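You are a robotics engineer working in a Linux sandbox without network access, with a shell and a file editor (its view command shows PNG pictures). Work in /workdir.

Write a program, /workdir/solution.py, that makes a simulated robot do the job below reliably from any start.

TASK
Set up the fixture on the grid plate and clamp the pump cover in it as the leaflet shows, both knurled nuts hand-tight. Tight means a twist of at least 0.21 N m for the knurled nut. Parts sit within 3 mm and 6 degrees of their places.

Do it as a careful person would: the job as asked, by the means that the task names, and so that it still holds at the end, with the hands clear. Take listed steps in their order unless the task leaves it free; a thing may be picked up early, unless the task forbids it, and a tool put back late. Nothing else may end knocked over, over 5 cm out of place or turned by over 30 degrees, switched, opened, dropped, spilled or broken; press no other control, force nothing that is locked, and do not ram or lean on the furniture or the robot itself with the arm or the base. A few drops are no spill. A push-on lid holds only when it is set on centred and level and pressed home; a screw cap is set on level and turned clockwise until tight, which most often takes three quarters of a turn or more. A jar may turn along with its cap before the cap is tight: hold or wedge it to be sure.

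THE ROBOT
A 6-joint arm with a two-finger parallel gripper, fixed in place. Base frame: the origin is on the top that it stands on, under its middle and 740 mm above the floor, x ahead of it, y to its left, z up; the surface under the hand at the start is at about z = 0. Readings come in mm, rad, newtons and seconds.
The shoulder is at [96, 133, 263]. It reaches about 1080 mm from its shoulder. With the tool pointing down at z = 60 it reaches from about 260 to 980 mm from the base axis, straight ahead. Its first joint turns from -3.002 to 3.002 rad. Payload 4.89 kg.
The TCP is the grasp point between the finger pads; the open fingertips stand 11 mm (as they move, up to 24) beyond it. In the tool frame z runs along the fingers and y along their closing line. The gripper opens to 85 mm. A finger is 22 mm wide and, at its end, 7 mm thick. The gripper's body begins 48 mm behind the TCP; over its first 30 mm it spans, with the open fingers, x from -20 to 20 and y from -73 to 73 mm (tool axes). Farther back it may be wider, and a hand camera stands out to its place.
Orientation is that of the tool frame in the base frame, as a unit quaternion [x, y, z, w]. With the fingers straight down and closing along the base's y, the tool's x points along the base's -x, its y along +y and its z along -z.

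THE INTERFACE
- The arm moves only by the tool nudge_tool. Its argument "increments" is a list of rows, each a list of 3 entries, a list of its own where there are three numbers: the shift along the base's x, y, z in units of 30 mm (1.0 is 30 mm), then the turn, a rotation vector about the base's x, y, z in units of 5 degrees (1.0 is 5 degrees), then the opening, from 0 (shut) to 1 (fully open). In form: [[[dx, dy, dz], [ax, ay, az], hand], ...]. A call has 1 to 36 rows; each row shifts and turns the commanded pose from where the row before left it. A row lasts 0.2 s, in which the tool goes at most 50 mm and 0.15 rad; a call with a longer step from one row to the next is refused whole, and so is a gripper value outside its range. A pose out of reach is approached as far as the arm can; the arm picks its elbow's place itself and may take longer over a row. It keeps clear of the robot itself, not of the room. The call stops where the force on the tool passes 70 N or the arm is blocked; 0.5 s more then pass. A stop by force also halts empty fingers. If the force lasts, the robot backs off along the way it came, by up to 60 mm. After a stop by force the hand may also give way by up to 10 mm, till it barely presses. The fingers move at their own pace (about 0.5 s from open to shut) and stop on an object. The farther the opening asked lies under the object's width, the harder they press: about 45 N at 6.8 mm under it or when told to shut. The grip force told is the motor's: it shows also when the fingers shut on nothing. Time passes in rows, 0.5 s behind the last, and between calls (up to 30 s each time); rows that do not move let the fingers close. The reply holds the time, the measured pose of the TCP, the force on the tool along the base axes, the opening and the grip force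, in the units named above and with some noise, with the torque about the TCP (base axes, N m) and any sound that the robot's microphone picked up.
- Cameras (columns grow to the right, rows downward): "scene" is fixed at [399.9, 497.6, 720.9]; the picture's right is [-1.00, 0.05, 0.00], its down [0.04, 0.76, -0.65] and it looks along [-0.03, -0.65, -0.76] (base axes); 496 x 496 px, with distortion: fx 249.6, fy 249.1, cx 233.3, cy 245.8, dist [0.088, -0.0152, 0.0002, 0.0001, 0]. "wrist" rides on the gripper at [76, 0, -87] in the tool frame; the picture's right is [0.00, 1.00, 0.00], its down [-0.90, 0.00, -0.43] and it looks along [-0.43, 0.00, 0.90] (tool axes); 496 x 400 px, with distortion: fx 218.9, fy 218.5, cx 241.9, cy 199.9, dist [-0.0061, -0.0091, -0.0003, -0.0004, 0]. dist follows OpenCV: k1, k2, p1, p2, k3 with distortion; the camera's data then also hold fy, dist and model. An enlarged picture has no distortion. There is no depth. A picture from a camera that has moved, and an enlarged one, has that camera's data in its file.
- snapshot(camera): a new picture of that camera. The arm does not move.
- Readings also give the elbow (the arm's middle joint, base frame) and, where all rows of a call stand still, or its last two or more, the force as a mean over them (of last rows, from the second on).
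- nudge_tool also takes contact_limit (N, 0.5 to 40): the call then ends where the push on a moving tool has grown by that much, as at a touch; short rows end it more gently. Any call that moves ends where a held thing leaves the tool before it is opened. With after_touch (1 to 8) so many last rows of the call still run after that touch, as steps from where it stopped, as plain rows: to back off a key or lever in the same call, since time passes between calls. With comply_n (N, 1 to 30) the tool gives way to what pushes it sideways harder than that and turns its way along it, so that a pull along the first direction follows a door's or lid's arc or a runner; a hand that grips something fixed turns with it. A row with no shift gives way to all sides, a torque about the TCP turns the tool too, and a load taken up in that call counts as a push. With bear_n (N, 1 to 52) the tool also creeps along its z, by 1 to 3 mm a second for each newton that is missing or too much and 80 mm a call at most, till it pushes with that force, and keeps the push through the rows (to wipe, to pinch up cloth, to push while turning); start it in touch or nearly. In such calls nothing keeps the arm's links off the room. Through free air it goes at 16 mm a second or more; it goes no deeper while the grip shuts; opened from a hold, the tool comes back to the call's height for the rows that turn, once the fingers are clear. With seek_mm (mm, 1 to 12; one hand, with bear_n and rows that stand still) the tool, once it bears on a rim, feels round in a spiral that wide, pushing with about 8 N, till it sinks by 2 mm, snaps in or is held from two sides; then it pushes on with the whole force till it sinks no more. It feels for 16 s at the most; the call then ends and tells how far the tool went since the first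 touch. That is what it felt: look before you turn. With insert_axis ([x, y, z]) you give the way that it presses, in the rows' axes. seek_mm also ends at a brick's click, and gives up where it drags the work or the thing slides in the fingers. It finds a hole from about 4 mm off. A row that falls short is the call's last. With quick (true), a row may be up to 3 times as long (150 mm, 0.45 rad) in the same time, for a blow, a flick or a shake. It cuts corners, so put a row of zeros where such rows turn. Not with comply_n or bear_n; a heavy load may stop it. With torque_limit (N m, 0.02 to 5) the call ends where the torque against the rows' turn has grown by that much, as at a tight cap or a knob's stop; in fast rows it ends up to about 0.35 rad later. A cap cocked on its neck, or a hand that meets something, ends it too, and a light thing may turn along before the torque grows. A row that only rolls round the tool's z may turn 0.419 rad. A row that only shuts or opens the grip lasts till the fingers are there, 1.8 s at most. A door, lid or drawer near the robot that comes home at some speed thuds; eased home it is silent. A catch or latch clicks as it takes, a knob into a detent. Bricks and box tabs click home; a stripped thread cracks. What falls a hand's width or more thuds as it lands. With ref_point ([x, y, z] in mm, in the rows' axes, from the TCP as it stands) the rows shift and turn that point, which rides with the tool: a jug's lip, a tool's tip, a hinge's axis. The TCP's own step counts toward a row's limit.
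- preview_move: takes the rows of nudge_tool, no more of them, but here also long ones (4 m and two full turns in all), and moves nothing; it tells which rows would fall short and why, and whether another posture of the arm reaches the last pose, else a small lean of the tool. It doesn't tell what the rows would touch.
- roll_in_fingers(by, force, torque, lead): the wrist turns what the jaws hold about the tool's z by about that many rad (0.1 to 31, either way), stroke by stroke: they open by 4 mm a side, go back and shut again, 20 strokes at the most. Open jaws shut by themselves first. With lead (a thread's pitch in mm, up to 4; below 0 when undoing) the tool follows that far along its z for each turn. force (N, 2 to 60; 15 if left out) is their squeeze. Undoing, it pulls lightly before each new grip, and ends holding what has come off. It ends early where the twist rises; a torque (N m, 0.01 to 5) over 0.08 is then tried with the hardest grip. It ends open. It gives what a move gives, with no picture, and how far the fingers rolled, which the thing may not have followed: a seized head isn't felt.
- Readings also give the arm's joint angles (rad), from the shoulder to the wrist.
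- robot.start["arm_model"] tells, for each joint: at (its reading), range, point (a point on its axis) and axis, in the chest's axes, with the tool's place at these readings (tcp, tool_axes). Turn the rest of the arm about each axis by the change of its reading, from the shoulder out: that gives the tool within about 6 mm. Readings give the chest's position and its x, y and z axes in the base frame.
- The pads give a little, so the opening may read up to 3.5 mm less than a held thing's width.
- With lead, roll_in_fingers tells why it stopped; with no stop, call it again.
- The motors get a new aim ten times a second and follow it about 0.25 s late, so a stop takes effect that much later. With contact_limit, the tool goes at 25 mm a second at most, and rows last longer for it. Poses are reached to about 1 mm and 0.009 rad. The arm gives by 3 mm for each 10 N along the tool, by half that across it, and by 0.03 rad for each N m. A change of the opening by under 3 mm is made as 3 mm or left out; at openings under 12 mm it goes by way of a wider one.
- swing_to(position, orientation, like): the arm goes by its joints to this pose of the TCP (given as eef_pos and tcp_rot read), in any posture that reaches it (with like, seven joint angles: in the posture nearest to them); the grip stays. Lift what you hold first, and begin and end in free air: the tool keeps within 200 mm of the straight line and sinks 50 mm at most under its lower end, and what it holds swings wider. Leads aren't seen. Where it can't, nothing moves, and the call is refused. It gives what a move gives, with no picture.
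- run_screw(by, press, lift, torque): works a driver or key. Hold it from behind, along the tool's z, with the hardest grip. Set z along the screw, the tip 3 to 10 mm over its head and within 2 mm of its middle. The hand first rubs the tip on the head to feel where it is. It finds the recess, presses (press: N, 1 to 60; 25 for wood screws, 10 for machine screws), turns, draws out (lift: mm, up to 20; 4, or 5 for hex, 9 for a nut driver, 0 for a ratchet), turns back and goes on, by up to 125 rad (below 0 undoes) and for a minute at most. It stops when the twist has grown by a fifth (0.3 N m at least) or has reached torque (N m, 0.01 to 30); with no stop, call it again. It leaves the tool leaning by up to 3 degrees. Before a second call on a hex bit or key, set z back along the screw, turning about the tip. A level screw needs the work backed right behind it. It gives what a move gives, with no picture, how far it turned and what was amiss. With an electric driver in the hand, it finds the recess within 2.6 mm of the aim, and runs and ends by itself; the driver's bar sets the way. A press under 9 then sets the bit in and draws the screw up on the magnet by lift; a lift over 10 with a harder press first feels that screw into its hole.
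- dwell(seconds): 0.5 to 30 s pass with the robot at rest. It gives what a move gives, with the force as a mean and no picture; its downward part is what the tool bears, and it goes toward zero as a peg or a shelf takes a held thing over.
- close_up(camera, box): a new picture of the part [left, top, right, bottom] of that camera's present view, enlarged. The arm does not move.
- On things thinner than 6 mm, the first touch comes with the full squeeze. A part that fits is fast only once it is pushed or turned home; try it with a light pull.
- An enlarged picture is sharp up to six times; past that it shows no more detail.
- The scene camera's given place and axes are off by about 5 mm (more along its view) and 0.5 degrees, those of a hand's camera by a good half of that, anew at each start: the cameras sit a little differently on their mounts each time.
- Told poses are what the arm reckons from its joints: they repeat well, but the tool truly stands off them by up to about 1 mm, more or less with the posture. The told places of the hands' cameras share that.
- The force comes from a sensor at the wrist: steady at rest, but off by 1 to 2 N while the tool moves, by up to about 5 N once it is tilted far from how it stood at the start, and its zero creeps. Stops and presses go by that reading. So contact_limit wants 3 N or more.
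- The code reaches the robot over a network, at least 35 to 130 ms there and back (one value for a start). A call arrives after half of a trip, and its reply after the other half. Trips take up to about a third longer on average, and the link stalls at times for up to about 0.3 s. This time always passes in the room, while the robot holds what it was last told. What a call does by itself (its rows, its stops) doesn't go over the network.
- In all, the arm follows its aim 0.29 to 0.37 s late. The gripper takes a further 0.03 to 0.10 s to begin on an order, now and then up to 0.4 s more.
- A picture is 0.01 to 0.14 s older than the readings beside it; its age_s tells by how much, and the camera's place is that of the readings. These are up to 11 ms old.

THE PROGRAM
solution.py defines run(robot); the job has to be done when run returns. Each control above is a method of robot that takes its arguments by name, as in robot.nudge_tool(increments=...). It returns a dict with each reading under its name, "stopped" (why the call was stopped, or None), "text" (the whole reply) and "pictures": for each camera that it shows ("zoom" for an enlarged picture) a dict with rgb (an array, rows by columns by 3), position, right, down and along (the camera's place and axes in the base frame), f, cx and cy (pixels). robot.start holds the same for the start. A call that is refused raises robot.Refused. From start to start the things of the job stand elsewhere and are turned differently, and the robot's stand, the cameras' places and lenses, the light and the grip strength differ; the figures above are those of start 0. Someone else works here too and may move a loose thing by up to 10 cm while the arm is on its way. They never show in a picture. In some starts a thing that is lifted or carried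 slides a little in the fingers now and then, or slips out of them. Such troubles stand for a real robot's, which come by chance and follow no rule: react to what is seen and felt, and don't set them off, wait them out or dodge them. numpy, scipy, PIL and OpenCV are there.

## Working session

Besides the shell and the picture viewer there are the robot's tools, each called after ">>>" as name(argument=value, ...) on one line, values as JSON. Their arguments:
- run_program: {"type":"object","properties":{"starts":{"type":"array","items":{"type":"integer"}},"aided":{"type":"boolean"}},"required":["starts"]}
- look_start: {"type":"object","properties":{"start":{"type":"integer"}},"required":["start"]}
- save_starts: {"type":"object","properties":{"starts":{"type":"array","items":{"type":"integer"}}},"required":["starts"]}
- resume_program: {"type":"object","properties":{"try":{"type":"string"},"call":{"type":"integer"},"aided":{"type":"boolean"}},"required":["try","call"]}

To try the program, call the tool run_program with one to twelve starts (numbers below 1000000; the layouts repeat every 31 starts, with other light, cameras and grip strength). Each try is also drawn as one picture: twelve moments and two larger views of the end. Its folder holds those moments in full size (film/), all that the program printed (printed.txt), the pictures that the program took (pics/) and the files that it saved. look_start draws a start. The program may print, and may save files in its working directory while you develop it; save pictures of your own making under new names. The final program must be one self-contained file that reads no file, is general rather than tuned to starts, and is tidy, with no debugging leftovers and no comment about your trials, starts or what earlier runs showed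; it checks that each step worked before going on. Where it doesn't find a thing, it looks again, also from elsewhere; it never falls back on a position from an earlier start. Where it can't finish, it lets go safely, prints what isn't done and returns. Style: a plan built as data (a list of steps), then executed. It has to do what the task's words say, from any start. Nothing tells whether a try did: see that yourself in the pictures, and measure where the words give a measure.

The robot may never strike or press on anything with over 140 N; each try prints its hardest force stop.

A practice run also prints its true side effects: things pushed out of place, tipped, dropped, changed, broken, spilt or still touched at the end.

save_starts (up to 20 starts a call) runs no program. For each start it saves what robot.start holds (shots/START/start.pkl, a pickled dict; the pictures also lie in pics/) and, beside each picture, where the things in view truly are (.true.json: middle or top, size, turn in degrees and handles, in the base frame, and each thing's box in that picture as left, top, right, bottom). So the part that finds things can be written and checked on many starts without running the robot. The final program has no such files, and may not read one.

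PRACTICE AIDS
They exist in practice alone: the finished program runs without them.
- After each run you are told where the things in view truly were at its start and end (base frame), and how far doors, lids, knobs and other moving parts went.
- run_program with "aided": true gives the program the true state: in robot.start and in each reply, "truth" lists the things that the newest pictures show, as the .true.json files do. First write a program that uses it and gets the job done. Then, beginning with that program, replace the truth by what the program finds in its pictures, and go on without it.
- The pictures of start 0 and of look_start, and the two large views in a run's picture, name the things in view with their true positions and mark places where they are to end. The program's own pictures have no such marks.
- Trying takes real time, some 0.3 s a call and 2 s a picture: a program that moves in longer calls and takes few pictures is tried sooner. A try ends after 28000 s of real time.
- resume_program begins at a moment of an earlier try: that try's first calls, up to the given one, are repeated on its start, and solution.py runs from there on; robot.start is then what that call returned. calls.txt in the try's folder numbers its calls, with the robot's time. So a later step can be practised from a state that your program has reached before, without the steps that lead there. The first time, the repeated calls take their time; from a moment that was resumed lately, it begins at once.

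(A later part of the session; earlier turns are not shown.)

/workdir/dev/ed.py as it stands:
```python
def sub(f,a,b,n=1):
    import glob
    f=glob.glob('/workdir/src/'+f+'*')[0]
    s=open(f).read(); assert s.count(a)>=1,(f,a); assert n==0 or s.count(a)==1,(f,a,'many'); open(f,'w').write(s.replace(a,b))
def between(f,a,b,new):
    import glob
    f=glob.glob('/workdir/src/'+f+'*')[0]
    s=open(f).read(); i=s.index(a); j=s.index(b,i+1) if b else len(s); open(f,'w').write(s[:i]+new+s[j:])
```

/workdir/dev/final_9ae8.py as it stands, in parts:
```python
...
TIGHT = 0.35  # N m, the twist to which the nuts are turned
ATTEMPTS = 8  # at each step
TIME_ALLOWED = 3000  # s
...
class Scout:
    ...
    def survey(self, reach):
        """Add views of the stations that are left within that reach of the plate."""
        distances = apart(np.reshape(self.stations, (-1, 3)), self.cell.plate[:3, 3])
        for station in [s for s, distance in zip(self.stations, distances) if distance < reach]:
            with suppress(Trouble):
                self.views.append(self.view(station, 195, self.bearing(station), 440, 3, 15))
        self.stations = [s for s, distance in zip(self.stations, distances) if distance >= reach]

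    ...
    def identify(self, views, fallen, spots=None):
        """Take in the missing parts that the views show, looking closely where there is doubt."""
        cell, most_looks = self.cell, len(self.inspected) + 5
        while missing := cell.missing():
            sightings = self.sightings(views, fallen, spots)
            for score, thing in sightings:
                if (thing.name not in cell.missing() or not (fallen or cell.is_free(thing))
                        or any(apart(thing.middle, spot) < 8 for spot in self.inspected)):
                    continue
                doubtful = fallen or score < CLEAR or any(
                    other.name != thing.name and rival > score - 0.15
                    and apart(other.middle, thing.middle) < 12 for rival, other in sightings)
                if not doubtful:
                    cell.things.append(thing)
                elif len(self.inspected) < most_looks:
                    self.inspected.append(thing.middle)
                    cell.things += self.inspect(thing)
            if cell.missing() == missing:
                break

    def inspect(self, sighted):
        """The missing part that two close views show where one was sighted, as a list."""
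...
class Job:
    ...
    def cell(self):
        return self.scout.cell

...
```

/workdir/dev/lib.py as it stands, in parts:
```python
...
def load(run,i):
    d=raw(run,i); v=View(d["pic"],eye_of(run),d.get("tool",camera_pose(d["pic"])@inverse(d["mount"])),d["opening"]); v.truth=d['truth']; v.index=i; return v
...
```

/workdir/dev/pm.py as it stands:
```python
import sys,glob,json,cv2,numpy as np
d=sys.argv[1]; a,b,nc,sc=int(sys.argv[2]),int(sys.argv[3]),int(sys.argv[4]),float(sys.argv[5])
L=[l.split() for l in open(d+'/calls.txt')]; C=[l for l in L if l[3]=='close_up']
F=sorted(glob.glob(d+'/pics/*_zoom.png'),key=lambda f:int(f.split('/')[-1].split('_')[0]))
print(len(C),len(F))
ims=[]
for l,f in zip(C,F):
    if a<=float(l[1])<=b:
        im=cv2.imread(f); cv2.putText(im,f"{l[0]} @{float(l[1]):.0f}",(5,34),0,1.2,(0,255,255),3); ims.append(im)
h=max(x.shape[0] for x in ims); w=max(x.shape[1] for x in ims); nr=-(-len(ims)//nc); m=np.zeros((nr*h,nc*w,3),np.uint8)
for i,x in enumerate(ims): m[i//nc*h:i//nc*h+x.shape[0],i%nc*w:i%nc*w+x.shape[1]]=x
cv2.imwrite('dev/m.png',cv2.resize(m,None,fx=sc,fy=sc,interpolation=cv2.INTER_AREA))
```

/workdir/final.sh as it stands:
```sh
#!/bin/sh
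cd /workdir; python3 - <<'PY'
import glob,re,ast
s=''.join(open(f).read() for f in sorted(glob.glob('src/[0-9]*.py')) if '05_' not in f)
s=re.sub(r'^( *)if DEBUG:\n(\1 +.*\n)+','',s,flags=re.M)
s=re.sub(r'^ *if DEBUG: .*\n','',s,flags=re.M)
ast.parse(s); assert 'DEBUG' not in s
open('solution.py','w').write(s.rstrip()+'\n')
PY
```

```bash
cd /workdir && cat > dev/x_head.py <<'E'
import numpy as np
def tr(s):
    print('   ',' | '.join(f"{t['name'][-4:]} {[int(x) for x in t['centre']]} y{t['yaw']:.0f} t{t['tilt']}" for t in s.get('truth') or [] if t['name'] in('rest pad','locating pin','pump cover','clamp strap','heel post')))
def rd(s): print(*[s.get(k) for k in ('time','eef_pos','contact_force','opening')],(s['stopped'] or '')[:60], [l for l in s['text'].split('\n') if 'heard' in l])
def mv(robot,dz,o,n=1,**k):
    s=robot.nudge_tool(increments=[[[0,0,dz/30],[0,0,0],o/85]]*n,**k); rd(s); return s
E
cat dev/x_head.py > solution.py; cat >> solution.py <<'E'
def run(robot):
    for i in range(4):
        s=robot.dwell(seconds=0.5 if i<2 else 4); rd(s); tr(robot.snapshot(camera='scene'))
    mv(robot,0,32); tr(robot.snapshot(camera='scene'))
    mv(robot,9,32,3); tr(robot.snapshot(camera='scene'))
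E
```

```text
(no output)
```

>>> resume_program(try="048_start26", call=568, aided=true)

```text
start 26: the program ran to its end; ended at 654 s after 12 calls; force stops 0; side effects: none; picture: runs/051_start26/film.png
truly, at the start (base frame, mm): rest pad middle [858.0, -197.0, 14.0], turned 162.0 degrees; locating pin middle [748.0, -128.0, 20.0], turned 86.0 degrees; locating pin middle [556.0, -262.0, 20.0], turned 110.0 degrees; heel post middle [712.0, -262.0, 10.0], turned -119.0 degrees; heel post middle [762.0, -233.0, 10.0], turned 54.0 degrees; datum ball middle [696.0, -303.0, 25.0], turned -142.0 degrees; pump cover middle [315.0, 31.0, 17.0], turned 114.0 degrees; clamp strap middle [544.0, 128.0, 6.0], turned 65.0 degrees; thick washer middle [788.0, -110.0, 17.0], turned 135.0 degrees; clamp strap middle [721.0, 69.0, 6.0], turned 44.0 degrees; thick washer middle [753.0, -74.0, 17.0], turned 135.0 degrees; knurled nut middle [706.0, -39.0, 9.0], turned 81.0 degrees; knurled nut middle [397.0, 115.0, 9.0], turned 80.0 degrees; leaflet middle [441.0, -353.0, 133.0], turned 139.0 degrees
truly, at the end (base frame, mm): heel post middle [516.0, -21.0, 34.0], turned 79.0 degrees; datum ball middle [696.0, -303.0, 25.0], turned -142.0 degrees; pump cover middle [601.0, -106.0, 53.0], turned 135.0 degrees; clamp strap middle [540.0, -45.0, 56.0], turned 135.0 degrees; thick washer middle [788.0, -110.0, 17.0], turned 135.0 degrees; clamp strap middle [662.0, -167.0, 56.0], turned -45.0 degrees; thick washer middle [753.0, -74.0, 17.0], turned 135.0 degrees; knurled nut middle [706.0, -39.0, 9.0], turned 81.0 degrees; knurled nut middle [397.0, 115.0, 9.0], turned 80.0 degrees; leaflet middle [441.0, -353.0, 133.0], turned 139.0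 degrees
640.3 [539.4, -45.2, 76.6] [0.0, -0.8, -1.2] 24.0  []
     pad [601, -49, 22] y154 t0 |  pin [544, -106, 28] y120 t0 | post [516, -21, 34] y79 t0 | over [601, -106, 53] y135 t0 | trap [540, -45, 56] y135 t0 | trap [662, -167, 56] y-45 t0
641.5 [539.4, -45.2, 76.6] [0.0, -1.1, -1.0] 24.0  []
     pad [601, -49, 22] y154 t0 |  pin [544, -106, 28] y120 t0 | post [516, -21, 34] y79 t0 | over [601, -106, 53] y135 t0 | trap [540, -45, 56] y135 t0 | trap [662, -167, 56] y-45 t0
646.3 [539.4, -45.2, 76.5] [0.0, -1.1, -1.3] 24.0  []
     pad [601, -49, 22] y154 t0 |  pin [544, -106, 28] y120 t0 | post [516, -21, 34] y79 t0 | over [601, -106, 53] y135 t0 | trap [540, -45, 56] y135 t0 | trap [662, -167, 56] y-45 t0
651.0 [539.4, -45.2, 76.5] [-0.1, -0.8, -1.2] 24.0  []
     pad [601, -49, 22] y154 t0 |  pin [544, -106, 28] y120 t0 | post [516, -21, 34] y79 t0 | over [601, -106, 53] y135 t0 | trap [540, -45, 56] y135 t0 | trap [662, -167, 56] y-45 t0
652.4 [539.4, -45.2, 76.5] [-0.3, -0.8, -0.5] 31.6  []
     pad [601, -49, 22] y154 t0 |  pin [544, -106, 28] y120 t0 | post [516, -21, 34] y79 t0 | over [601, -106, 53] y135 t0 | trap [540, -45, 56] y135 t0 | trap [662, -167, 56] y-45 t0
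653.9 [539.6, -45.4, 103.8] [0.0, -0.3, -1.1] 31.6  []
     pad [601, -49, 22] y154 t0 |  pin [544, -106, 28] y120 t0 | post [516, -21, 34] y79 t0 | over [601, -106, 53] y135 t0 | trap [540, -45, 56] y135 t0 | trap [662, -167, 56] y-45 t0
```

```bash
cd /workdir && cat dev/x_head.py > solution.py; cat >> solution.py <<'E'
def run(robot):
    robot.snapshot(camera='scene')
    mv(robot,0,32); tr(robot.snapshot(camera='scene'))
E
```

```text
(no output)
```

>>> resume_program(try="048_start26", call=568)

```text
start 26: the program ran to its end; ended at 641 s after 3 calls; force stops 0; side effects: none; picture: runs/052_start26/film.png
truly, at the start (base frame, mm): rest pad middle [858.0, -197.0, 14.0], turned 162.0 degrees; locating pin middle [748.0, -128.0, 20.0], turned 86.0 degrees; locating pin middle [556.0, -262.0, 20.0], turned 110.0 degrees; heel post middle [712.0, -262.0, 10.0], turned -119.0 degrees; heel post middle [762.0, -233.0, 10.0], turned 54.0 degrees; datum ball middle [696.0, -303.0, 25.0], turned -142.0 degrees; pump cover middle [315.0, 31.0, 17.0], turned 114.0 degrees; clamp strap middle [544.0, 128.0, 6.0], turned 65.0 degrees; thick washer middle [788.0, -110.0, 17.0], turned 135.0 degrees; clamp strap middle [721.0, 69.0, 6.0], turned 44.0 degrees; thick washer middle [753.0, -74.0, 17.0], turned 135.0 degrees; knurled nut middle [706.0, -39.0, 9.0], turned 81.0 degrees; knurled nut middle [397.0, 115.0, 9.0], turned 80.0 degrees; leaflet middle [441.0, -353.0, 133.0], turned 139.0 degrees
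truly, at the end (base frame, mm): heel post middle [516.0, -21.0, 34.0], turned 79.0 degrees; datum ball middle [696.0, -303.0, 25.0], turned -142.0 degrees; pump cover middle [601.0, -106.0, 53.0], turned 135.0 degrees; clamp strap middle [540.0, -45.0, 56.0], turned 135.0 degrees; thick washer middle [788.0, -110.0, 17.0], turned 135.0 degrees; clamp strap middle [662.0, -167.0, 56.0], turned -45.0 degrees; thick washer middle [753.0, -74.0, 17.0], turned 135.0 degrees; knurled nut middle [706.0, -39.0, 9.0], turned 81.0 degrees; knurled nut middle [397.0, 115.0, 9.0], turned 80.0 degrees; leaflet middle [441.0, -353.0, 133.0], turned 139.0 degrees
640.5 [539.4, -45.2, 76.8] [-0.6, -0.6, -0.2] 31.6  []
```

```bash
cd /workdir && cat dev/x_head.py > solution.py; cat >> solution.py <<'E'
def run(robot):
    mv(robot,0,24*0+0); mv(robot,0,32)
E
```

```text
(no output)
```

>>> resume_program(try="048_start26", call=568)

```text
start 26: the program ran to its end; ended at 641 s after 2 calls; force stops 0; side effects: none; picture: runs/053_start26/film.png
truly, at the start (base frame, mm): rest pad middle [858.0, -197.0, 14.0], turned 162.0 degrees; locating pin middle [748.0, -128.0, 20.0], turned 86.0 degrees; locating pin middle [556.0, -262.0, 20.0], turned 110.0 degrees; heel post middle [712.0, -262.0, 10.0], turned -119.0 degrees; heel post middle [762.0, -233.0, 10.0], turned 54.0 degrees; datum ball middle [696.0, -303.0, 25.0], turned -142.0 degrees; pump cover middle [315.0, 31.0, 17.0], turned 114.0 degrees; clamp strap middle [544.0, 128.0, 6.0], turned 65.0 degrees; thick washer middle [788.0, -110.0, 17.0], turned 135.0 degrees; clamp strap middle [721.0, 69.0, 6.0], turned 44.0 degrees; thick washer middle [753.0, -74.0, 17.0], turned 135.0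 degrees; knurled nut middle [706.0, -39.0, 9.0], turned 81.0 degrees; knurled nut middle [397.0, 115.0, 9.0], turned 80.0 degrees; leaflet middle [441.0, -353.0, 133.0], turned 139.0 degrees
truly, at the end (base frame, mm): heel post middle [516.0, -21.0, 34.0], turned 79.0 degrees; datum ball middle [696.0, -303.0, 25.0], turned -142.0 degrees; pump cover middle [601.0, -106.0, 53.0], turned 135.0 degrees; clamp strap middle [540.0, -45.0, 56.0], turned 135.0 degrees; thick washer middle [788.0, -110.0, 17.0], turned 135.0 degrees; clamp strap middle [662.0, -167.0, 56.0], turned -45.0 degrees; thick washer middle [753.0, -74.0, 17.0], turned 135.0 degrees; knurled nut middle [706.0, -39.0, 9.0], turned 81.0 degrees; knurled nut middle [397.0, 115.0, 9.0], turned 80.0 degrees; leaflet middle [441.0, -353.0, 133.0], turned 139.0 degrees
640.1 [539.5, -45.2, 76.6] [0.4, -1.0, -1.6] 24.0  []
641.4 [539.4, -45.2, 76.5] [0.0, -0.8, -0.3] 31.6  []
```

```bash
cd /workdir && sh final.sh && md5sum solution.py && for d in runs/047_* runs/048_*; do stat -c '%y %n' $d/film.png $d/solution.py | cut -c12-19,36-; done; python3 dev/pm.py runs/048_start26 735 1230 9 0.33
```

```text
9ae8306852bc43c086acb0a446f8a409  solution.py
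00:00:00 runs/047_start53/film.png
22:37:52 runs/047_start53/solution.py
00:00:00 runs/047_start55/film.png
22:37:52 runs/047_start55/solution.py
00:00:00 runs/048_start26/film.png
00:26:25 runs/048_start26/solution.py
00:00:00 runs/048_start27/film.png
00:26:25 runs/048_start27/solution.py
00:00:00 runs/048_start28/film.png
00:26:25 runs/048_start28/solution.py
00:00:00 runs/048_start29/film.png
00:26:24 runs/048_start29/solution.py
00:00:00 runs/048_start30/film.png
00:26:38 runs/048_start30/solution.py
194 194
```

View /workdir/dev/m.png

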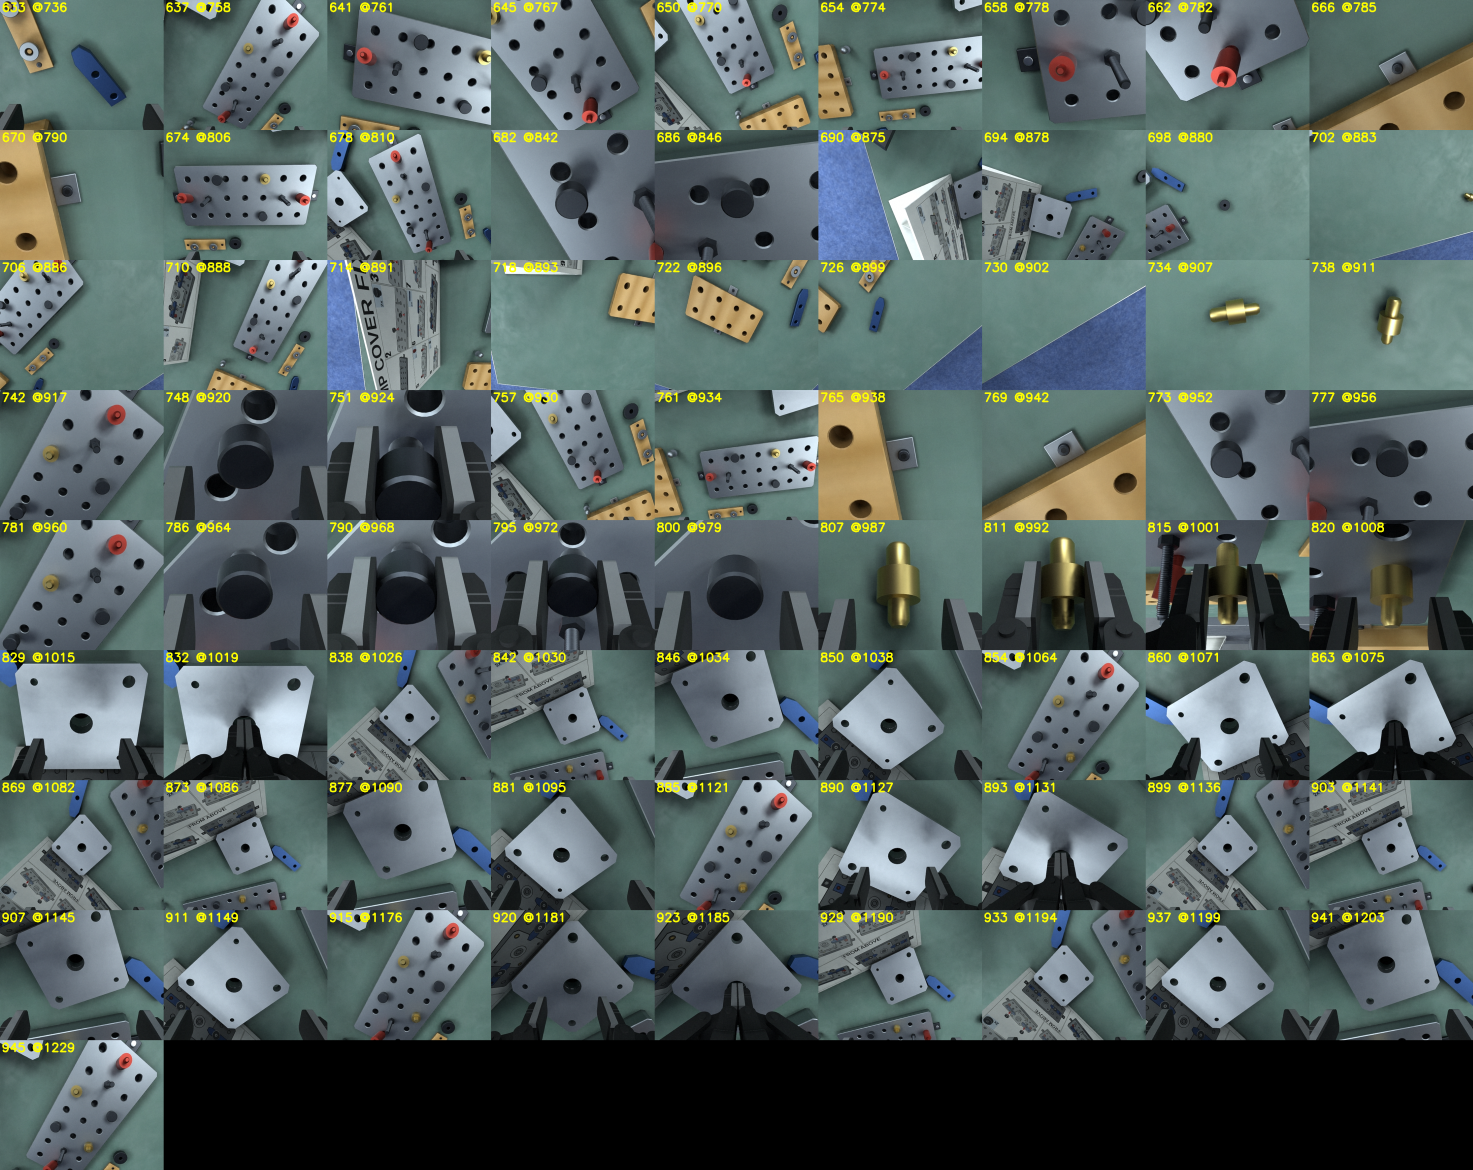

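```bash
cd /workdir/dev && cat > e.py <<'E'
from ed import *
sub('50','''                    cell.things += self.inspect(thing)
''','''                    with suppress(Trouble):
                        cell.things += self.inspect(thing)
''')
sub('00','ATTEMPTS = 8 ','ATTEMPTS = 10 ')
E
python3 e.py; cd ..; sh final.sh; awk 'length>100' solution.py | wc -l; md5sum solution.py; cp solution.py dev/final_B.py; grep -n -i -E 'debug|start [0-9]|trial|pickle|open\(' solution.py
```

```text
0
da5f66400a506a413bba50940214c2ce  solution.py
```

>>> run_program(starts=[124,125,127,128,129,130,131,132,133,150])

```text
start 124: the program ran to its end; ended at 931 s after 587 calls; force stops 0; side effects: none; picture: runs/054_start124/film.png
truly, at the start (base frame, mm): rest pad middle [605.0, -327.0, 14.0], turned 53.0 degrees; rest pad middle [527.0, -219.0, 14.0], turned 16.0 degrees; locating pin middle [468.0, -199.0, 20.0], turned 53.0 degrees; locating pin middle [781.0, 5.0, 20.0], turned 83.0 degrees; heel post middle [635.0, -241.0, 26.0], turned -96.0 degrees; heel post middle [648.0, 26.0, 26.0], turned 81.0 degrees; datum ball middle [693.0, 152.0, 25.0], turned 22.0 degrees; pump cover middle [323.0, 68.0, 17.0], turned -100.0 degrees; clamp strap middle [609.0, 223.0, 6.0], turned -21.0 degrees; thick washer middle [753.0, -74.0, 17.0], turned 135.0 degrees; clamp strap middle [441.0, 151.0, 6.0], turned 111.0 degrees; thick washer middle [718.0, -39.0, 17.0], turned 135.0 degrees; knurled nut middle [758.0, -134.0, 9.0], turned 139.0 degrees; knurled nut middle [500.0, -143.0, 9.0], turned 46.0 degrees; leaflet middle [374.0, -304.0, 133.0], turned 140.0 degrees
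truly, at the end (base frame, mm): rest pad middle [566.0, -14.0, 22.0], turned 59.0 degrees; locating pin middle [622.0, -71.0, 28.0], turned 116.0 degrees; locating pin middle [509.0, -70.0, 28.0], turned 73.0 degrees; heel post middle [651.0, -155.0, 34.0], turned -75.0 degrees; heel post middle [481.0, 14.0, 34.0], turned 113.0 degrees; datum ball middle [509.0, 42.0, 33.0], turned 66.0 degrees; pump cover middle [566.0, -70.0, 53.0], turned -45.0 degrees; clamp strap middle [505.0, -10.0, 56.0], turned 135.0 degrees; clamp strap middle [627.0, -131.0, 56.0], turned -45.0 degrees; thick washer middle [622.0, -127.0, 65.0], turned 125.0 degrees; knurled nut middle [509.0, -14.0, 77.0], turned 149.0 degrees; knurled nut middle [622.0, -127.0, 77.0], turned 42.0 degrees; leaflet middle [374.0, -304.0, 133.0], turned 140.0 degrees
locating pin: stopped in row 6: the held thing left the tool; the commanded pose is now the measured one
The fixture is set up and the cover is clamped.

start 125: the program ran to its end; ended at 838 s after 467 calls; force stops 0; side effects: none; picture: runs/054_start125/film.png
truly, at the start (base frame, mm): rest pad middle [552.0, -580.0, 14.0], turned -74.0 degrees; rest pad middle [269.0, -590.0, 14.0], turned -72.0 degrees; locating pin middle [507.0, -615.0, 20.0], turned -93.0 degrees; locating pin middle [384.0, -837.0, 20.0], turned 143.0 degrees; heel post middle [530.0, -744.0, 26.0], turned -99.0 degrees; heel post middle [427.0, -388.0, 26.0], turned -10.0 degrees; datum ball middle [617.0, -525.0, 25.0], turned 42.0 degrees; pump cover middle [285.0, -129.0, 17.0], turned 97.0 degrees; clamp strap middle [635.0, -355.0, 6.0], turned -23.0 degrees; thick washer middle [480.0, -535.0, 17.0], turned 90.0 degrees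; clamp strap middle [518.0, -111.0, 6.0], turned -2.0 degrees; thick washer middle [480.0, -485.0, 17.0], turned 90.0 degrees; knurled nut middle [480.0, -414.0, 9.0], turned 9.0 degrees; knurled nut middle [471.0, -284.0, 9.0], turned 42.0 degrees; leaflet middle [95.0, -442.0, 133.0], turned 77.0 degrees
truly, at the end (base frame, mm): locating pin middle [311.0, -360.0, 28.0], turned -103.0 degrees; locating pin middle [390.0, -440.0, 28.0], turned 116.0 degrees; heel post middle [350.0, -280.0, 34.0], turned -167.0 degrees; heel post middle [350.0, -520.0, 34.0], turned -61.0 degrees; datum ball middle [390.0, -280.0, 33.0], turned 110.0 degrees; pump cover middle [351.0, -400.0, 53.0], turned 90.0 degrees; clamp strap middle [350.0, -485.0, 56.0], turned -90.0 degrees; clamp strap middle [350.0, -314.0, 56.0], turned 90.0 degrees; thick washer middle [350.0, -480.0, 65.0], turned 69.0 degrees; knurled nut middle [350.0, -480.0, 77.0], turned -14.0 degrees; knurled nut middle [350.0, -320.0, 77.0], turned 29.0 degrees; leaflet middle [95.0, -442.0, 133.0], turned 77.0 degrees
The fixture is set up and the cover is clamped.

start 127: the program ran to its end; ended at 1585 s after 1361 calls; force stops 0; side effects: none; picture: runs/054_start127/film.png
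truly, at the start (base frame, mm): rest pad middle [754.0, -247.0, 14.0], turned -153.0 degrees; rest pad middle [464.0, -203.0, 14.0], turned 124.0 degrees; locating pin middle [546.0, -255.0, 20.0], turned 87.0 degrees; locating pin middle [822.0, -420.0, 20.0], turned -103.0 degrees; heel post middle [813.0, -34.0, 26.0], turned -31.0 degrees; heel post middle [483.0, -304.0, 26.0], turned 126.0 degrees; datum ball middle [790.0, -222.0, 25.0], turned -52.0 degrees; pump cover middle [310.0, -7.0, 17.0], turned 127.0 degrees; clamp strap middle [420.0, 158.0, 6.0], turned -130.0 degrees; thick washer middle [753.0, -145.0, 17.0], turned 135.0 degrees; clamp strap middle [529.0, 130.0, 6.0], turned -135.0 degrees; thick washer middle [718.0, -110.0, 17.0], turned 135.0 degrees; knurled nut middle [590.0, -27.0, 9.0], turned 43.0 degrees; knurled nut middle [650.0, 64.0, 9.0], turned -41.0 degrees; leaflet middle [360.0, -376.0, 133.0], turned 139.0 degrees
truly, at the end (base frame, mm): locating pin middle [509.0, -141.0, 28.0], turned 90.0 degrees; heel post middle [813.0, -34.0, 26.0], turned -31.0 degrees; heel post middle [483.0, -304.0, 26.0], turned 126.0 degrees; datum ball middle [790.0, -222.0, 25.0], turned -52.0 degrees; pump cover middle [310.0, -7.0, 17.0], turned 127.0 degrees; clamp strap middle [420.0, 158.0, 6.0], turned -130.0 degrees; clamp strap middle [529.0, 130.0, 6.0], turned -135.0 degrees; knurled nut middle [590.0, -27.0, 9.0], turned 43.0 degrees; knurled nut middle [650.0, 64.0, 9.0], turned -41.0 degrees
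locating pin: stopped in row 4: the held thing left the tool; the commanded pose is now the measured one
locating pin: stopped in row 7: the held thing left the tool; the commanded pose is now the measured one
locating pin: it was not found
locating pin: it was not found
locating pin: it was not found
locating pin: it was not found
locating pin: it was not found
locating pin: it was not found
locating pin: it was not found
locating pin: it was not found
Stopped: the locating pin gives too much trouble
Not done: fit the locating pin at (-40, -40)
Not done: press the pump cover at (0, 0)
Not done: fit the heel post at (-120, 0)
Not done: fit the heel post at (120, 0)
Not done: fit the clamp strap at (-86, 0)
Not done: fit the clamp strap at (86, 0)
Not done: fit the thick washer at (-80, 0)
Not done: fit the thick washer at (80, 0)
Not done: screw the knurled nut at (-80, 0)
Not done: screw the knurled nut at (80, 0)
Not done: fit the datum ball at (120, -40)

start 128: the program ran to its end; ended at 936 s after 587 calls; force stops 0; side effects: none; picture: runs/054_start128/film.png
truly, at the start (base frame, mm): rest pad middle [577.0, -218.0, 14.0], turned 76.0 degrees; rest pad middle [849.0, -173.0, 14.0], turned -56.0 degrees; locating pin middle [631.0, -320.0, 20.0], turned 73.0 degrees; locating pin middle [958.0, -142.0, 20.0], turned -101.0 degrees; heel post middle [957.0, -332.0, 26.0], turned -111.0 degrees; heel post middle [565.0, -442.0, 26.0], turned -78.0 degrees; datum ball middle [875.0, -135.0, 25.0], turned -59.0 degrees; pump cover middle [303.0, 105.0, 17.0], turned -124.0 degrees; clamp strap middle [538.0, 149.0, 6.0], turned -21.0 degrees; clamp strap middle [670.0, -13.0, 6.0], turned 159.0 degrees; thick washer middle [753.0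, -74.0, 17.0], turned 135.0 degrees; knurled nut middle [724.0, 61.0, 9.0], turned -157.0 degrees; knurled nut middle [499.0, -183.0, 9.0], turned 81.0 degrees
truly, at the end (base frame, mm): rest pad middle [601.0, -50.0, 22.0], turned -63.0 degrees; locating pin middle [544.0, -106.0, 28.0], turned 53.0 degrees; locating pin middle [657.0, -106.0, 28.0], turned -113.0 degrees; heel post middle [516.0, -21.0, 34.0], turned -102.0 degrees; heel post middle [686.0, -191.0, 34.0], turned -75.0 degrees; datum ball middle [544.0, 7.0, 33.0], turned 12.0 degrees; pump cover middle [600.0, -106.0, 53.0], turned 135.0 degrees; clamp strap middle [540.0, -45.0, 56.0], turned 135.0 degrees; clamp strap middle [662.0, -168.0, 56.0], turned -45.0 degrees; thick washer middle [657.0, -162.0, 65.0], turned 130.0 degrees; knurled nut middle [658.0, -163.0, 77.0], turned -177.0 degrees; knurled nut middle [544.0, -50.0, 77.0], turned 84.0 degrees; leaflet middle [334.0, -245.0, 133.0], turned 134.0 degrees
knurled nut: stopped in row 4: the held thing left the tool; the commanded pose is now the measured one
knurled nut: it is not where it was last seen
The fixture is set up and the cover is clamped.

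start 129: the program ran to its end; ended at 968 s after 650 calls; force stops 0; side effects: none; picture: runs/054_start129/film.png
truly, at the start (base frame, mm): rest pad middle [533.0, -221.0, 14.0], turned 22.0 degrees; rest pad middle [806.0, -15.0, 14.0], turned 6.0 degrees; locating pin middle [667.0, 92.0, 20.0], turned 13.0 degrees; locating pin middle [657.0, -298.0, 20.0], turned 139.0 degrees; heel post middle [821.0, -200.0, 26.0], turned 173.0 degrees; heel post middle [789.0, -243.0, 26.0], turned 34.0 degrees; datum ball middle [578.0, -352.0, 25.0], turned -26.0 degrees; pump cover middle [343.0, 84.0, 17.0], turned 43.0 degrees; clamp strap middle [448.0, 110.0, 6.0], turned 134.0 degrees; thick washer middle [788.0, -110.0, 17.0], turned 135.0 degrees; clamp strap middle [524.0, 162.0, 6.0], turned -4.0 degrees; thick washer middle [752.0, -73.0, 17.0], turned 127.0 degrees; knurled nut middle [710.0, 149.0, 9.0], turned -57.0 degrees; knurled nut middle [867.0, -62.0, 9.0], turned -139.0 degrees; leaflet middle [314.0, -226.0, 133.0], turned 131.0 degrees
truly, at the end (base frame, mm): rest pad middle [601.0, -49.0, 22.0], turned -5.0 degrees; locating pin middle [658.0, -106.0, 28.0], turned 31.0 degrees; locating pin middle [545.0, -106.0, 28.0], turned 151.0 degrees; heel post middle [516.0, -21.0, 34.0], turned -175.0 degrees; heel post middle [686.0, -191.0, 34.0], turned 29.0 degrees; datum ball middle [544.0, 7.0, 33.0], turned 45.0 degrees; pump cover middle [601.0, -106.0, 53.0], turned -45.0 degrees; clamp strap middle [662.0, -167.0, 56.0], turned -45.0 degrees; clamp strap middle [540.0, -45.0, 56.0], turned 135.0 degrees; thick washer middle [657.0, -162.0, 65.0], turned 125.0 degrees; knurled nut middle [544.0, -50.0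, 77.0], turned -78.0 degrees; knurled nut middle [658.0, -163.0, 77.0], turned -143.0 degrees; leaflet middle [293.0, -234.0, 133.0], turned 143.0 degrees
The fixture is set up and the cover is clamped.

start 130: the program ran to its end; ended at 825 s after 470 calls; force stops 0; side effects: none; picture: runs/054_start130/film.png
truly, at the start (base frame, mm): rest pad middle [606.0, 63.0, 14.0], turned -82.0 degrees; rest pad middle [712.0, -360.0, 14.0], turned -60.0 degrees; locating pin middle [596.0, -292.0, 20.0], turned 125.0 degrees; locating pin middle [678.0, -295.0, 20.0], turned -34.0 degrees; heel post middle [645.0, -14.0, 26.0], turned 62.0 degrees; heel post middle [866.0, -124.0, 26.0], turned -155.0 degrees; datum ball middle [757.0, 64.0, 25.0], turned 49.0 degrees; pump cover middle [341.0, 49.0, 17.0], turned 51.0 degrees; clamp strap middle [590.0, 141.0, 6.0], turned -149.0 degrees; thick washer middle [788.0, -110.0, 17.0], turned 135.0 degrees; clamp strap middle [415.0, -80.0, 6.0], turned 81.0 degrees; thick washer middle [753.0, -74.0, 17.0], turned 135.0 degrees; knurled nut middle [873.0, -48.0, 9.0], turned -115.0 degrees; knurled nut middle [667.0, 114.0, 9.0], turned 15.0 degrees; leaflet middle [381.0, -292.0, 133.0], turned 131.0 degrees
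truly, at the end (base frame, mm): rest pad middle [601.0, -50.0, 22.0], turned -99.0 degrees; locating pin middle [545.0, -106.0, 28.0], turned 146.0 degrees; locating pin middle [658.0, -106.0, 28.0], turned -19.0 degrees; heel post middle [686.0, -191.0, 34.0], turned 11.0 degrees; heel post middle [516.0, -21.0, 34.0], turned -107.0 degrees; datum ball middle [544.0, 7.0, 33.0], turned 112.0 degrees; pump cover middle [602.0, -106.0, 53.0], turned -45.0 degrees; clamp strap middle [540.0, -45.0, 56.0], turned 135.0 degrees; clamp strap middle [662.0, -166.0, 56.0], turned -45.0 degrees; thick washer middle [657.0, -163.0, 65.0], turned 130.0 degrees; knurled nut middle [658.0, -163.0, 77.0], turned -139.0 degrees; knurled nut middle [544.0, -50.0, 77.0], turned -18.0 degrees; leaflet middle [381.0, -292.0, 133.0], turned 131.0 degrees
The fixture is set up and the cover is clamped.

start 131: the program ran to its end; ended at 112 s after 108 calls; force stops 0; side effects: none; picture: runs/054_start131/film.png
truly, at the start (base frame, mm): rest pad middle [840.0, -254.0, 14.0], turned 22.0 degrees; rest pad middle [875.0, -125.0, 14.0], turned 64.0 degrees; locating pin middle [759.0, -450.0, 20.0], turned 97.0 degrees; locating pin middle [645.0, -299.0, 20.0], turned 43.0 degrees; heel post middle [701.0, -358.0, 26.0], turned 164.0 degrees; heel post middle [688.0, -12.0, 26.0], turned 154.0 degrees; datum ball middle [918.0, -468.0, 25.0], turned 66.0 degrees; pump cover middle [390.0, 59.0, 17.0], turned 62.0 degrees; clamp strap middle [625.0, 81.0, 6.0], turned -49.0 degrees; thick washer middle [824.0, -145.0, 17.0], turned 135.0 degrees; clamp strap middle [502.0, 178.0, 6.0], turned 85.0 degrees; thick washer middle [788.0, -110.0, 17.0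], turned 135.0 degrees; knurled nut middle [855.0, 48.0, 9.0], turned -57.0 degrees; knurled nut middle [848.0, -182.0, 9.0], turned 52.0 degrees
truly, at the end (base frame, mm): rest pad middle [840.0, -254.0, 14.0], turned 22.0 degrees; rest pad middle [875.0, -125.0, 14.0], turned 64.0 degrees; locating pin middle [759.0, -450.0, 20.0], turned 97.0 degrees; locating pin middle [645.0, -299.0, 20.0], turned 43.0 degrees; heel post middle [701.0, -358.0, 26.0], turned 164.0 degrees; heel post middle [688.0, -12.0, 26.0], turned 154.0 degrees; datum ball middle [918.0, -468.0, 25.0], turned 66.0 degrees; pump cover middle [390.0, 59.0, 17.0], turned 62.0 degrees; clamp strap middle [625.0, 81.0, 6.0], turned -49.0 degrees; thick washer middle [824.0, -145.0, 17.0], turned 135.0 degrees; clamp strap middle [502.0, 178.0, 6.0], turned 85.0 degrees; thick washer middle [788.0, -110.0, 17.0], turned 135.0 degrees; knurled nut middle [855.0, 48.0, 9.0], turned -57.0 degrees; knurled nut middle [848.0, -182.0, 9.0], turned 52.0 degrees
rest pad: there was no way to take hold of it
rest pad: there was no way to take hold of it
rest pad: it was not found
rest pad: it was not found
rest pad: it was not found
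rest pad: it was not found
rest pad: it was not found
rest pad: it was not found
rest pad: it was not found
rest pad: it was not found
Stopped: the rest pad gives too much trouble
The hand could not be lifted clear: a pose is out of the arm's reach
Not done: fit the rest pad at (-40, 40)
Not done: fit the rest pad at (40, -40)
Not done: fit the locating pin at (40, 40)
Not done: fit the locating pin at (-40, -40)
Not done: press the pump cover at (0, 0)
Not done: fit the heel post at (-120, 0)
Not done: fit the heel post at (120, 0)
Not done: fit the clamp strap at (-86, 0)
Not done: fit the clamp strap at (86, 0)
Not done: fit the thick washer at (-80, 0)
Not done: fit the thick washer at (80, 0)
Not done: screw the knurled nut at (-80, 0)
Not done: screw the knurled nut at (80, 0)
Not done: fit the datum ball at (120, -40)

start 132: the program ran to its end; ended at 1053 s after 643 calls; force stops 0; side effects: none; picture: runs/054_start132/film.png
truly, at the start (base frame, mm): rest pad middle [872.0, -445.0, 14.0], turned -10.0 degrees; rest pad middle [693.0, -346.0, 14.0], turned -110.0 degrees; locating pin middle [736.0, -44.0, 20.0], turned -112.0 degrees; locating pin middle [940.0, -179.0, 20.0], turned -82.0 degrees; heel post middle [753.0, -508.0, 26.0], turned -53.0 degrees; heel post middle [649.0, -349.0, 26.0], turned 71.0 degrees; datum ball middle [597.0, -339.0, 25.0], turned 27.0 degrees; pump cover middle [354.0, 15.0, 17.0], turned 79.0 degrees; clamp strap middle [725.0, 172.0, 6.0], turned -98.0 degrees; thick washer middle [824.0, -145.0, 17.0], turned 135.0 degrees; clamp strap middle [804.0, 47.0, 6.0], turned -155.0 degrees; thick washer middle [788.0, -110.0, 17.0], turned 135.0 degrees; knurled nut middle [501.0, 114.0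, 9.0], turned 14.0 degrees; knurled nut middle [549.0, -213.0, 9.0], turned -10.0 degrees
truly, at the end (base frame, mm): rest pad middle [636.0, -85.0, 22.0], turned -139.0 degrees; locating pin middle [580.0, -141.0, 28.0], turned -77.0 degrees; locating pin middle [693.0, -142.0, 28.0], turned -81.0 degrees; heel post middle [552.0, -57.0, 34.0], turned 7.0 degrees; heel post middle [721.0, -226.0, 34.0], turned 22.0 degrees; datum ball middle [580.0, -28.0, 33.0], turned 59.0 degrees; pump cover middle [636.0, -141.0, 53.0], turned 134.0 degrees; clamp strap middle [576.0, -81.0, 56.0], turned 135.0 degrees; clamp strap middle [697.0, -202.0, 56.0], turned -45.0 degrees; thick washer middle [693.0, -197.0, 65.0], turned 127.0 degrees; knurled nut middle [693.0, -198.0, 77.0], turned -19.0 degrees; knurled nut middle [580.0, -85.0, 77.0], turned -1.0 degrees; leaflet middle [469.0, -400.0, 133.0], turned 137.0 degrees
rest pad: it is not where it was last seen
heel post: it is not where it was last seen
The fixture is set up and the cover is clamped.

start 133: the program ran to its end; ended at 804 s after 482 calls; force stops 0; side effects: none; picture: runs/054_start133/film.png
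truly, at the start (base frame, mm): rest pad middle [692.0, -4.0, 14.0], turned 105.0 degrees; rest pad middle [629.0, -262.0, 14.0], turned 21.0 degrees; locating pin middle [850.0, -47.0, 20.0], turned -1.0 degrees; locating pin middle [688.0, -282.0, 20.0], turned 129.0 degrees; heel post middle [871.0, -373.0, 26.0], turned -165.0 degrees; heel post middle [750.0, -421.0, 26.0], turned -150.0 degrees; datum ball middle [827.0, -435.0, 25.0], turned -161.0 degrees; pump cover middle [431.0, 168.0, 17.0], turned 80.0 degrees; clamp strap middle [264.0, -11.0, 6.0], turned 91.0 degrees; thick washer middle [788.0, -110.0, 17.0], turned 135.0 degrees; clamp strap middle [704.0, 149.0, 6.0], turned -151.0 degrees; thick washer middle [753.0, -74.0, 17.0], turned 135.0 degrees; knurled nut middle [630.0, 28.0, 9.0], turned -94.0 degrees; knurled nut middle [549.0, -204.0, 9.0], turned 86.0 degrees; leaflet middle [444.0, -314.0, 133.0], turned 134.0 degrees
truly, at the end (base frame, mm): rest pad middle [601.0, -49.0, 22.0], turned 92.0 degrees; locating pin middle [657.0, -106.0, 28.0], turned -3.0 degrees; locating pin middle [544.0, -106.0, 28.0], turned 141.0 degrees; heel post middle [516.0, -22.0, 34.0], turned -149.0 degrees; heel post middle [686.0, -191.0, 34.0], turned 165.0 degrees; datum ball middle [544.0, 7.0, 33.0], turned -100.0 degrees; pump cover middle [601.0, -106.0, 53.0], turned 134.0 degrees; clamp strap middle [540.0, -45.0, 56.0], turned 135.0 degrees; clamp strap middle [662.0, -167.0, 56.0], turned -45.0 degrees; thick washer middle [657.0, -163.0, 65.0], turned 117.0 degrees; knurled nut middle [658.0, -163.0, 77.0], turned -116.0 degrees; knurled nut middle [544.0, -50.0, 77.0], turned 111.0 degrees; leaflet middle [444.0, -314.0, 133.0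], turned 134.0 degrees
The fixture is set up and the cover is clamped.

start 150: the program ran to its end; ended at 1014 s after 643 calls; force stops 0; side effects: none; picture: runs/054_start150/film.png
truly, at the start (base frame, mm): rest pad middle [773.0, -488.0, 14.0], turned 134.0 degrees; rest pad middle [858.0, -197.0, 14.0], turned 162.0 degrees; locating pin middle [748.0, -128.0, 20.0], turned 86.0 degrees; locating pin middle [556.0, -262.0, 20.0], turned 110.0 degrees; heel post middle [712.0, -262.0, 10.0], turned -119.0 degrees; heel post middle [762.0, -233.0, 10.0], turned 54.0 degrees; datum ball middle [696.0, -303.0, 25.0], turned -142.0 degrees; pump cover middle [315.0, 31.0, 17.0], turned 114.0 degrees; clamp strap middle [544.0, 128.0, 6.0], turned 65.0 degrees; thick washer middle [788.0, -110.0, 17.0], turned 135.0 degrees; clamp strap middle [721.0, 69.0, 6.0], turned 44.0 degrees; thick washer middle [753.0, -74.0, 17.0], turned 135.0 degrees; knurled nut middle [706.0, -39.0, 9.0], turned 81.0 degrees; knurled nut middle [397.0, 115.0, 9.0], turned 80.0 degrees; leaflet middle [441.0, -353.0, 133.0], turned 139.0 degrees
truly, at the end (base frame, mm): rest pad middle [601.0, -50.0, 22.0], turned 166.0 degrees; locating pin middle [658.0, -106.0, 28.0], turned 79.0 degrees; locating pin middle [545.0, -106.0, 28.0], turned 123.0 degrees; heel post middle [686.0, -191.0, 34.0], turned -161.0 degrees; heel post middle [516.0, -21.0, 34.0], turned 79.0 degrees; datum ball middle [544.0, 7.0, 33.0], turned -56.0 degrees; pump cover middle [601.0, -105.0, 53.0], turned 135.0 degrees; clamp strap middle [540.0, -46.0, 56.0], turned 135.0 degrees; clamp strap middle [662.0, -167.0, 56.0], turned -45.0 degrees; thick washer middle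 [657.0, -162.0, 65.0], turned 126.0 degrees; knurled nut middle [658.0, -163.0, 77.0], turned 57.0 degrees; knurled nut middle [544.0, -50.0, 77.0], turned 50.0 degrees; leaflet middle [441.0, -353.0, 133.0], turned 139.0 degrees
pump cover: it is not where it was last seen
The fixture is set up and the cover is clamped.
```

```bash
cd /workdir && tail -32 runs/054_start131/calls.txt | tr '\n' ';'; python3 - <<'E'
import glob,json
F=sorted(glob.glob('/workdir/runs/054_start131/pics/*_zoom.json'),key=lambda f:int(f.split('/')[-1].split('_')[0]))
for f in F[-3:]: print(f[-14:],json.load(open(f)))
E
python3 dev/pm.py runs/054_start127 140 330 8 0.37
```

```text
77 60.0 s nudge_tool;78 60.1 s close_up;79 60.3 s preview_move;80 60.4 s preview_move;81 63.4 s nudge_tool;82 63.4 s close_up;83 63.6 s preview_move;84 68.1 s nudge_tool;85 69.0 s nudge_tool;86 69.9 s nudge_tool;87 72.7 s nudge_tool;88 73.8 s nudge_tool;89 92.6 s preview_move;90 92.7 s preview_move;91 94.9 s nudge_tool;92 95.0 s close_up;93 95.1 s preview_move;94 95.2 s preview_move;95 99.0 s nudge_tool;96 99.1 s close_up;97 101.7 s preview_move;98 101.8 s preview_move;99 102.9 s nudge_tool;100 103.0 s close_up;101 103.1 s preview_move;102 103.3 s preview_move;103 107.0 s nudge_tool;104 107.1 s close_up;105 109.6 s preview_move;106 109.7 s preview_move;107 112.2 s nudge_tool;108 112.3 s close_up;/114_zoom.json {'position': [770.7, -197.5, 203.0], 'right': [-0.6988, 0.7153, -0.0013], 'down': [0.6468, 0.6327, 0.4258], 'along': [0.3054, 0.2967, -0.9048], 'f': 1025.0, 'cx': 245.0, 'cy': 266.9, 'age_s': 0.027}
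/119_zoom.json {'position': [790.6, -74.8, 200.3], 'right': [0.9117, 0.4109, -0.001], 'down': [0.3694, -0.8188, 0.4396], 'along': [0.1798, -0.4012, -0.8982], 'f': 1025.0, 'cx': 249.8, 'cy': 266.9, 'age_s': 0.051}
/123_zoom.json {'position': [900.4, -335.0, 173.7], 'right': [0.9944, 0.1056, 0.0001], 'down': [0.0742, -0.6998, 0.7105], 'along': [0.0751, -0.7065, -0.7037], 'f': 748.0, 'cx': 245.6, 'cy': 246.3, 'age_s': 0.019}
311 311
```

View /workdir/dev/m.png

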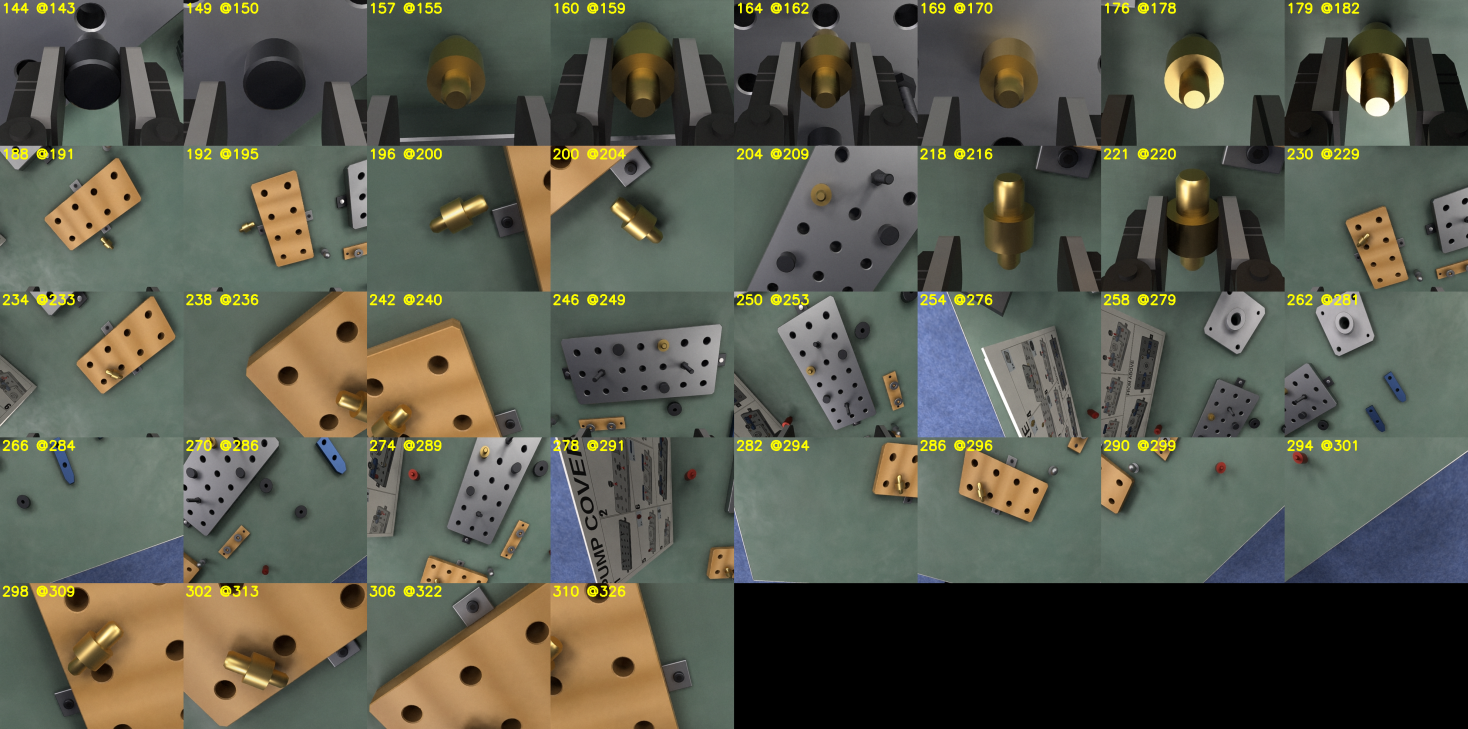

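View /workdir/runs/054_start131/film.png

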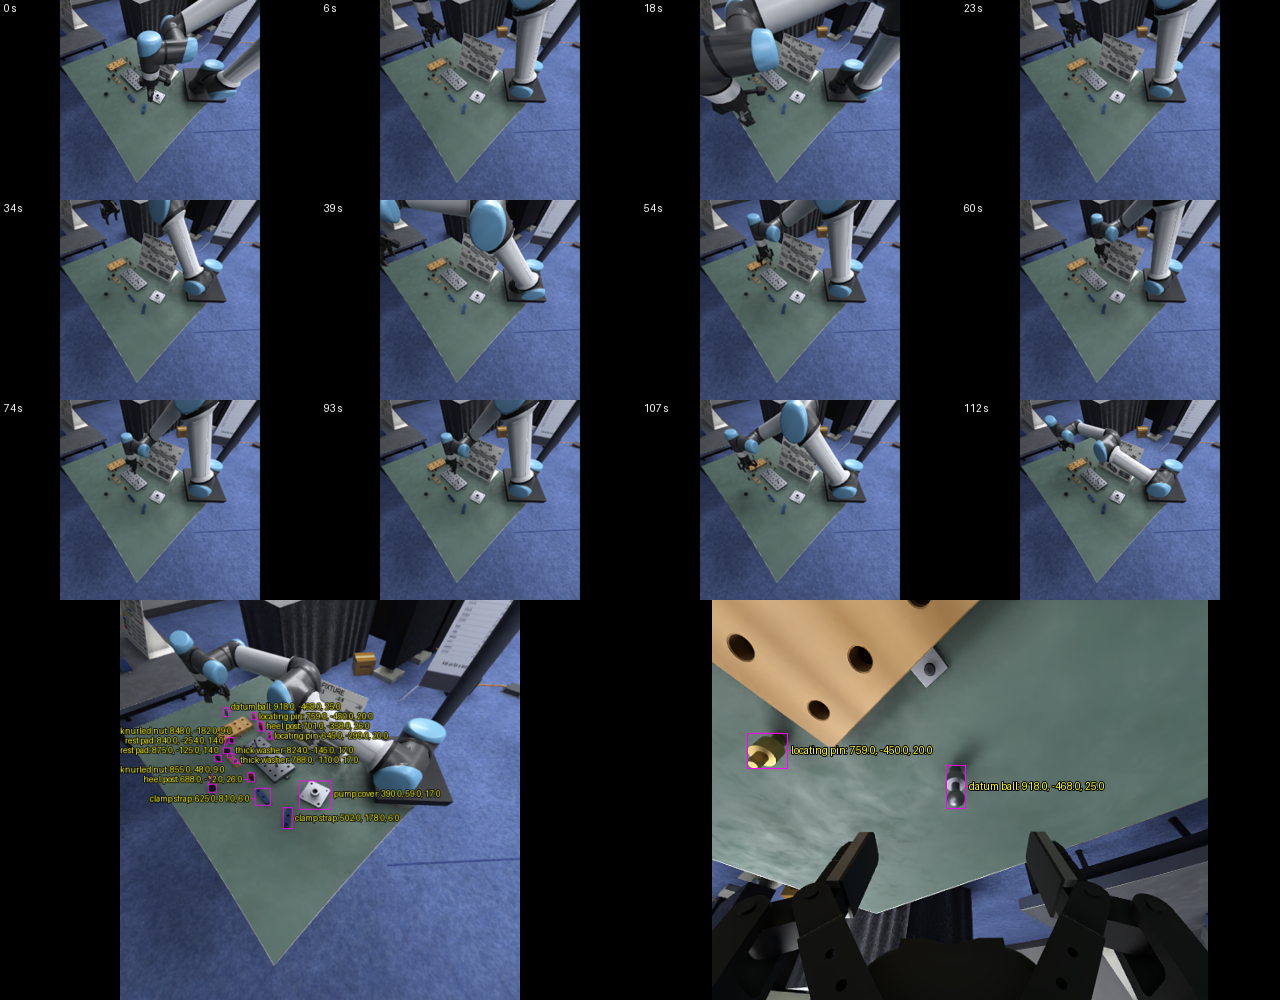

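>>> save_starts(starts=[131,127,129])

```text
shots/131: start.pkl, pics/000_scene.true.json, pics/000_wrist.true.json
shots/127: start.pkl, pics/000_scene.true.json, pics/000_wrist.true.json
shots/129: start.pkl, pics/000_scene.true.json, pics/000_wrist.true.json
```

```bash
cd /workdir && python3 - <<'E'
import cv2,glob,numpy as np
F=sorted(glob.glob('runs/054_start129/film/*.png')); ims=[]
for f in F:
    a=cv2.imread(f); cv2.putText(a,f.split('_')[-1][:-4],(5,30),0,1,(0,255,255),2); ims.append(a)
print(ims[0].shape)
m=np.vstack([np.hstack(ims[i:i+4]) for i in (0,4,8)]); cv2.imwrite('dev/m.png',cv2.resize(m,None,fx=.75,fy=.75,interpolation=cv2.INTER_AREA))
E
```

```text
(400, 640, 3)
```

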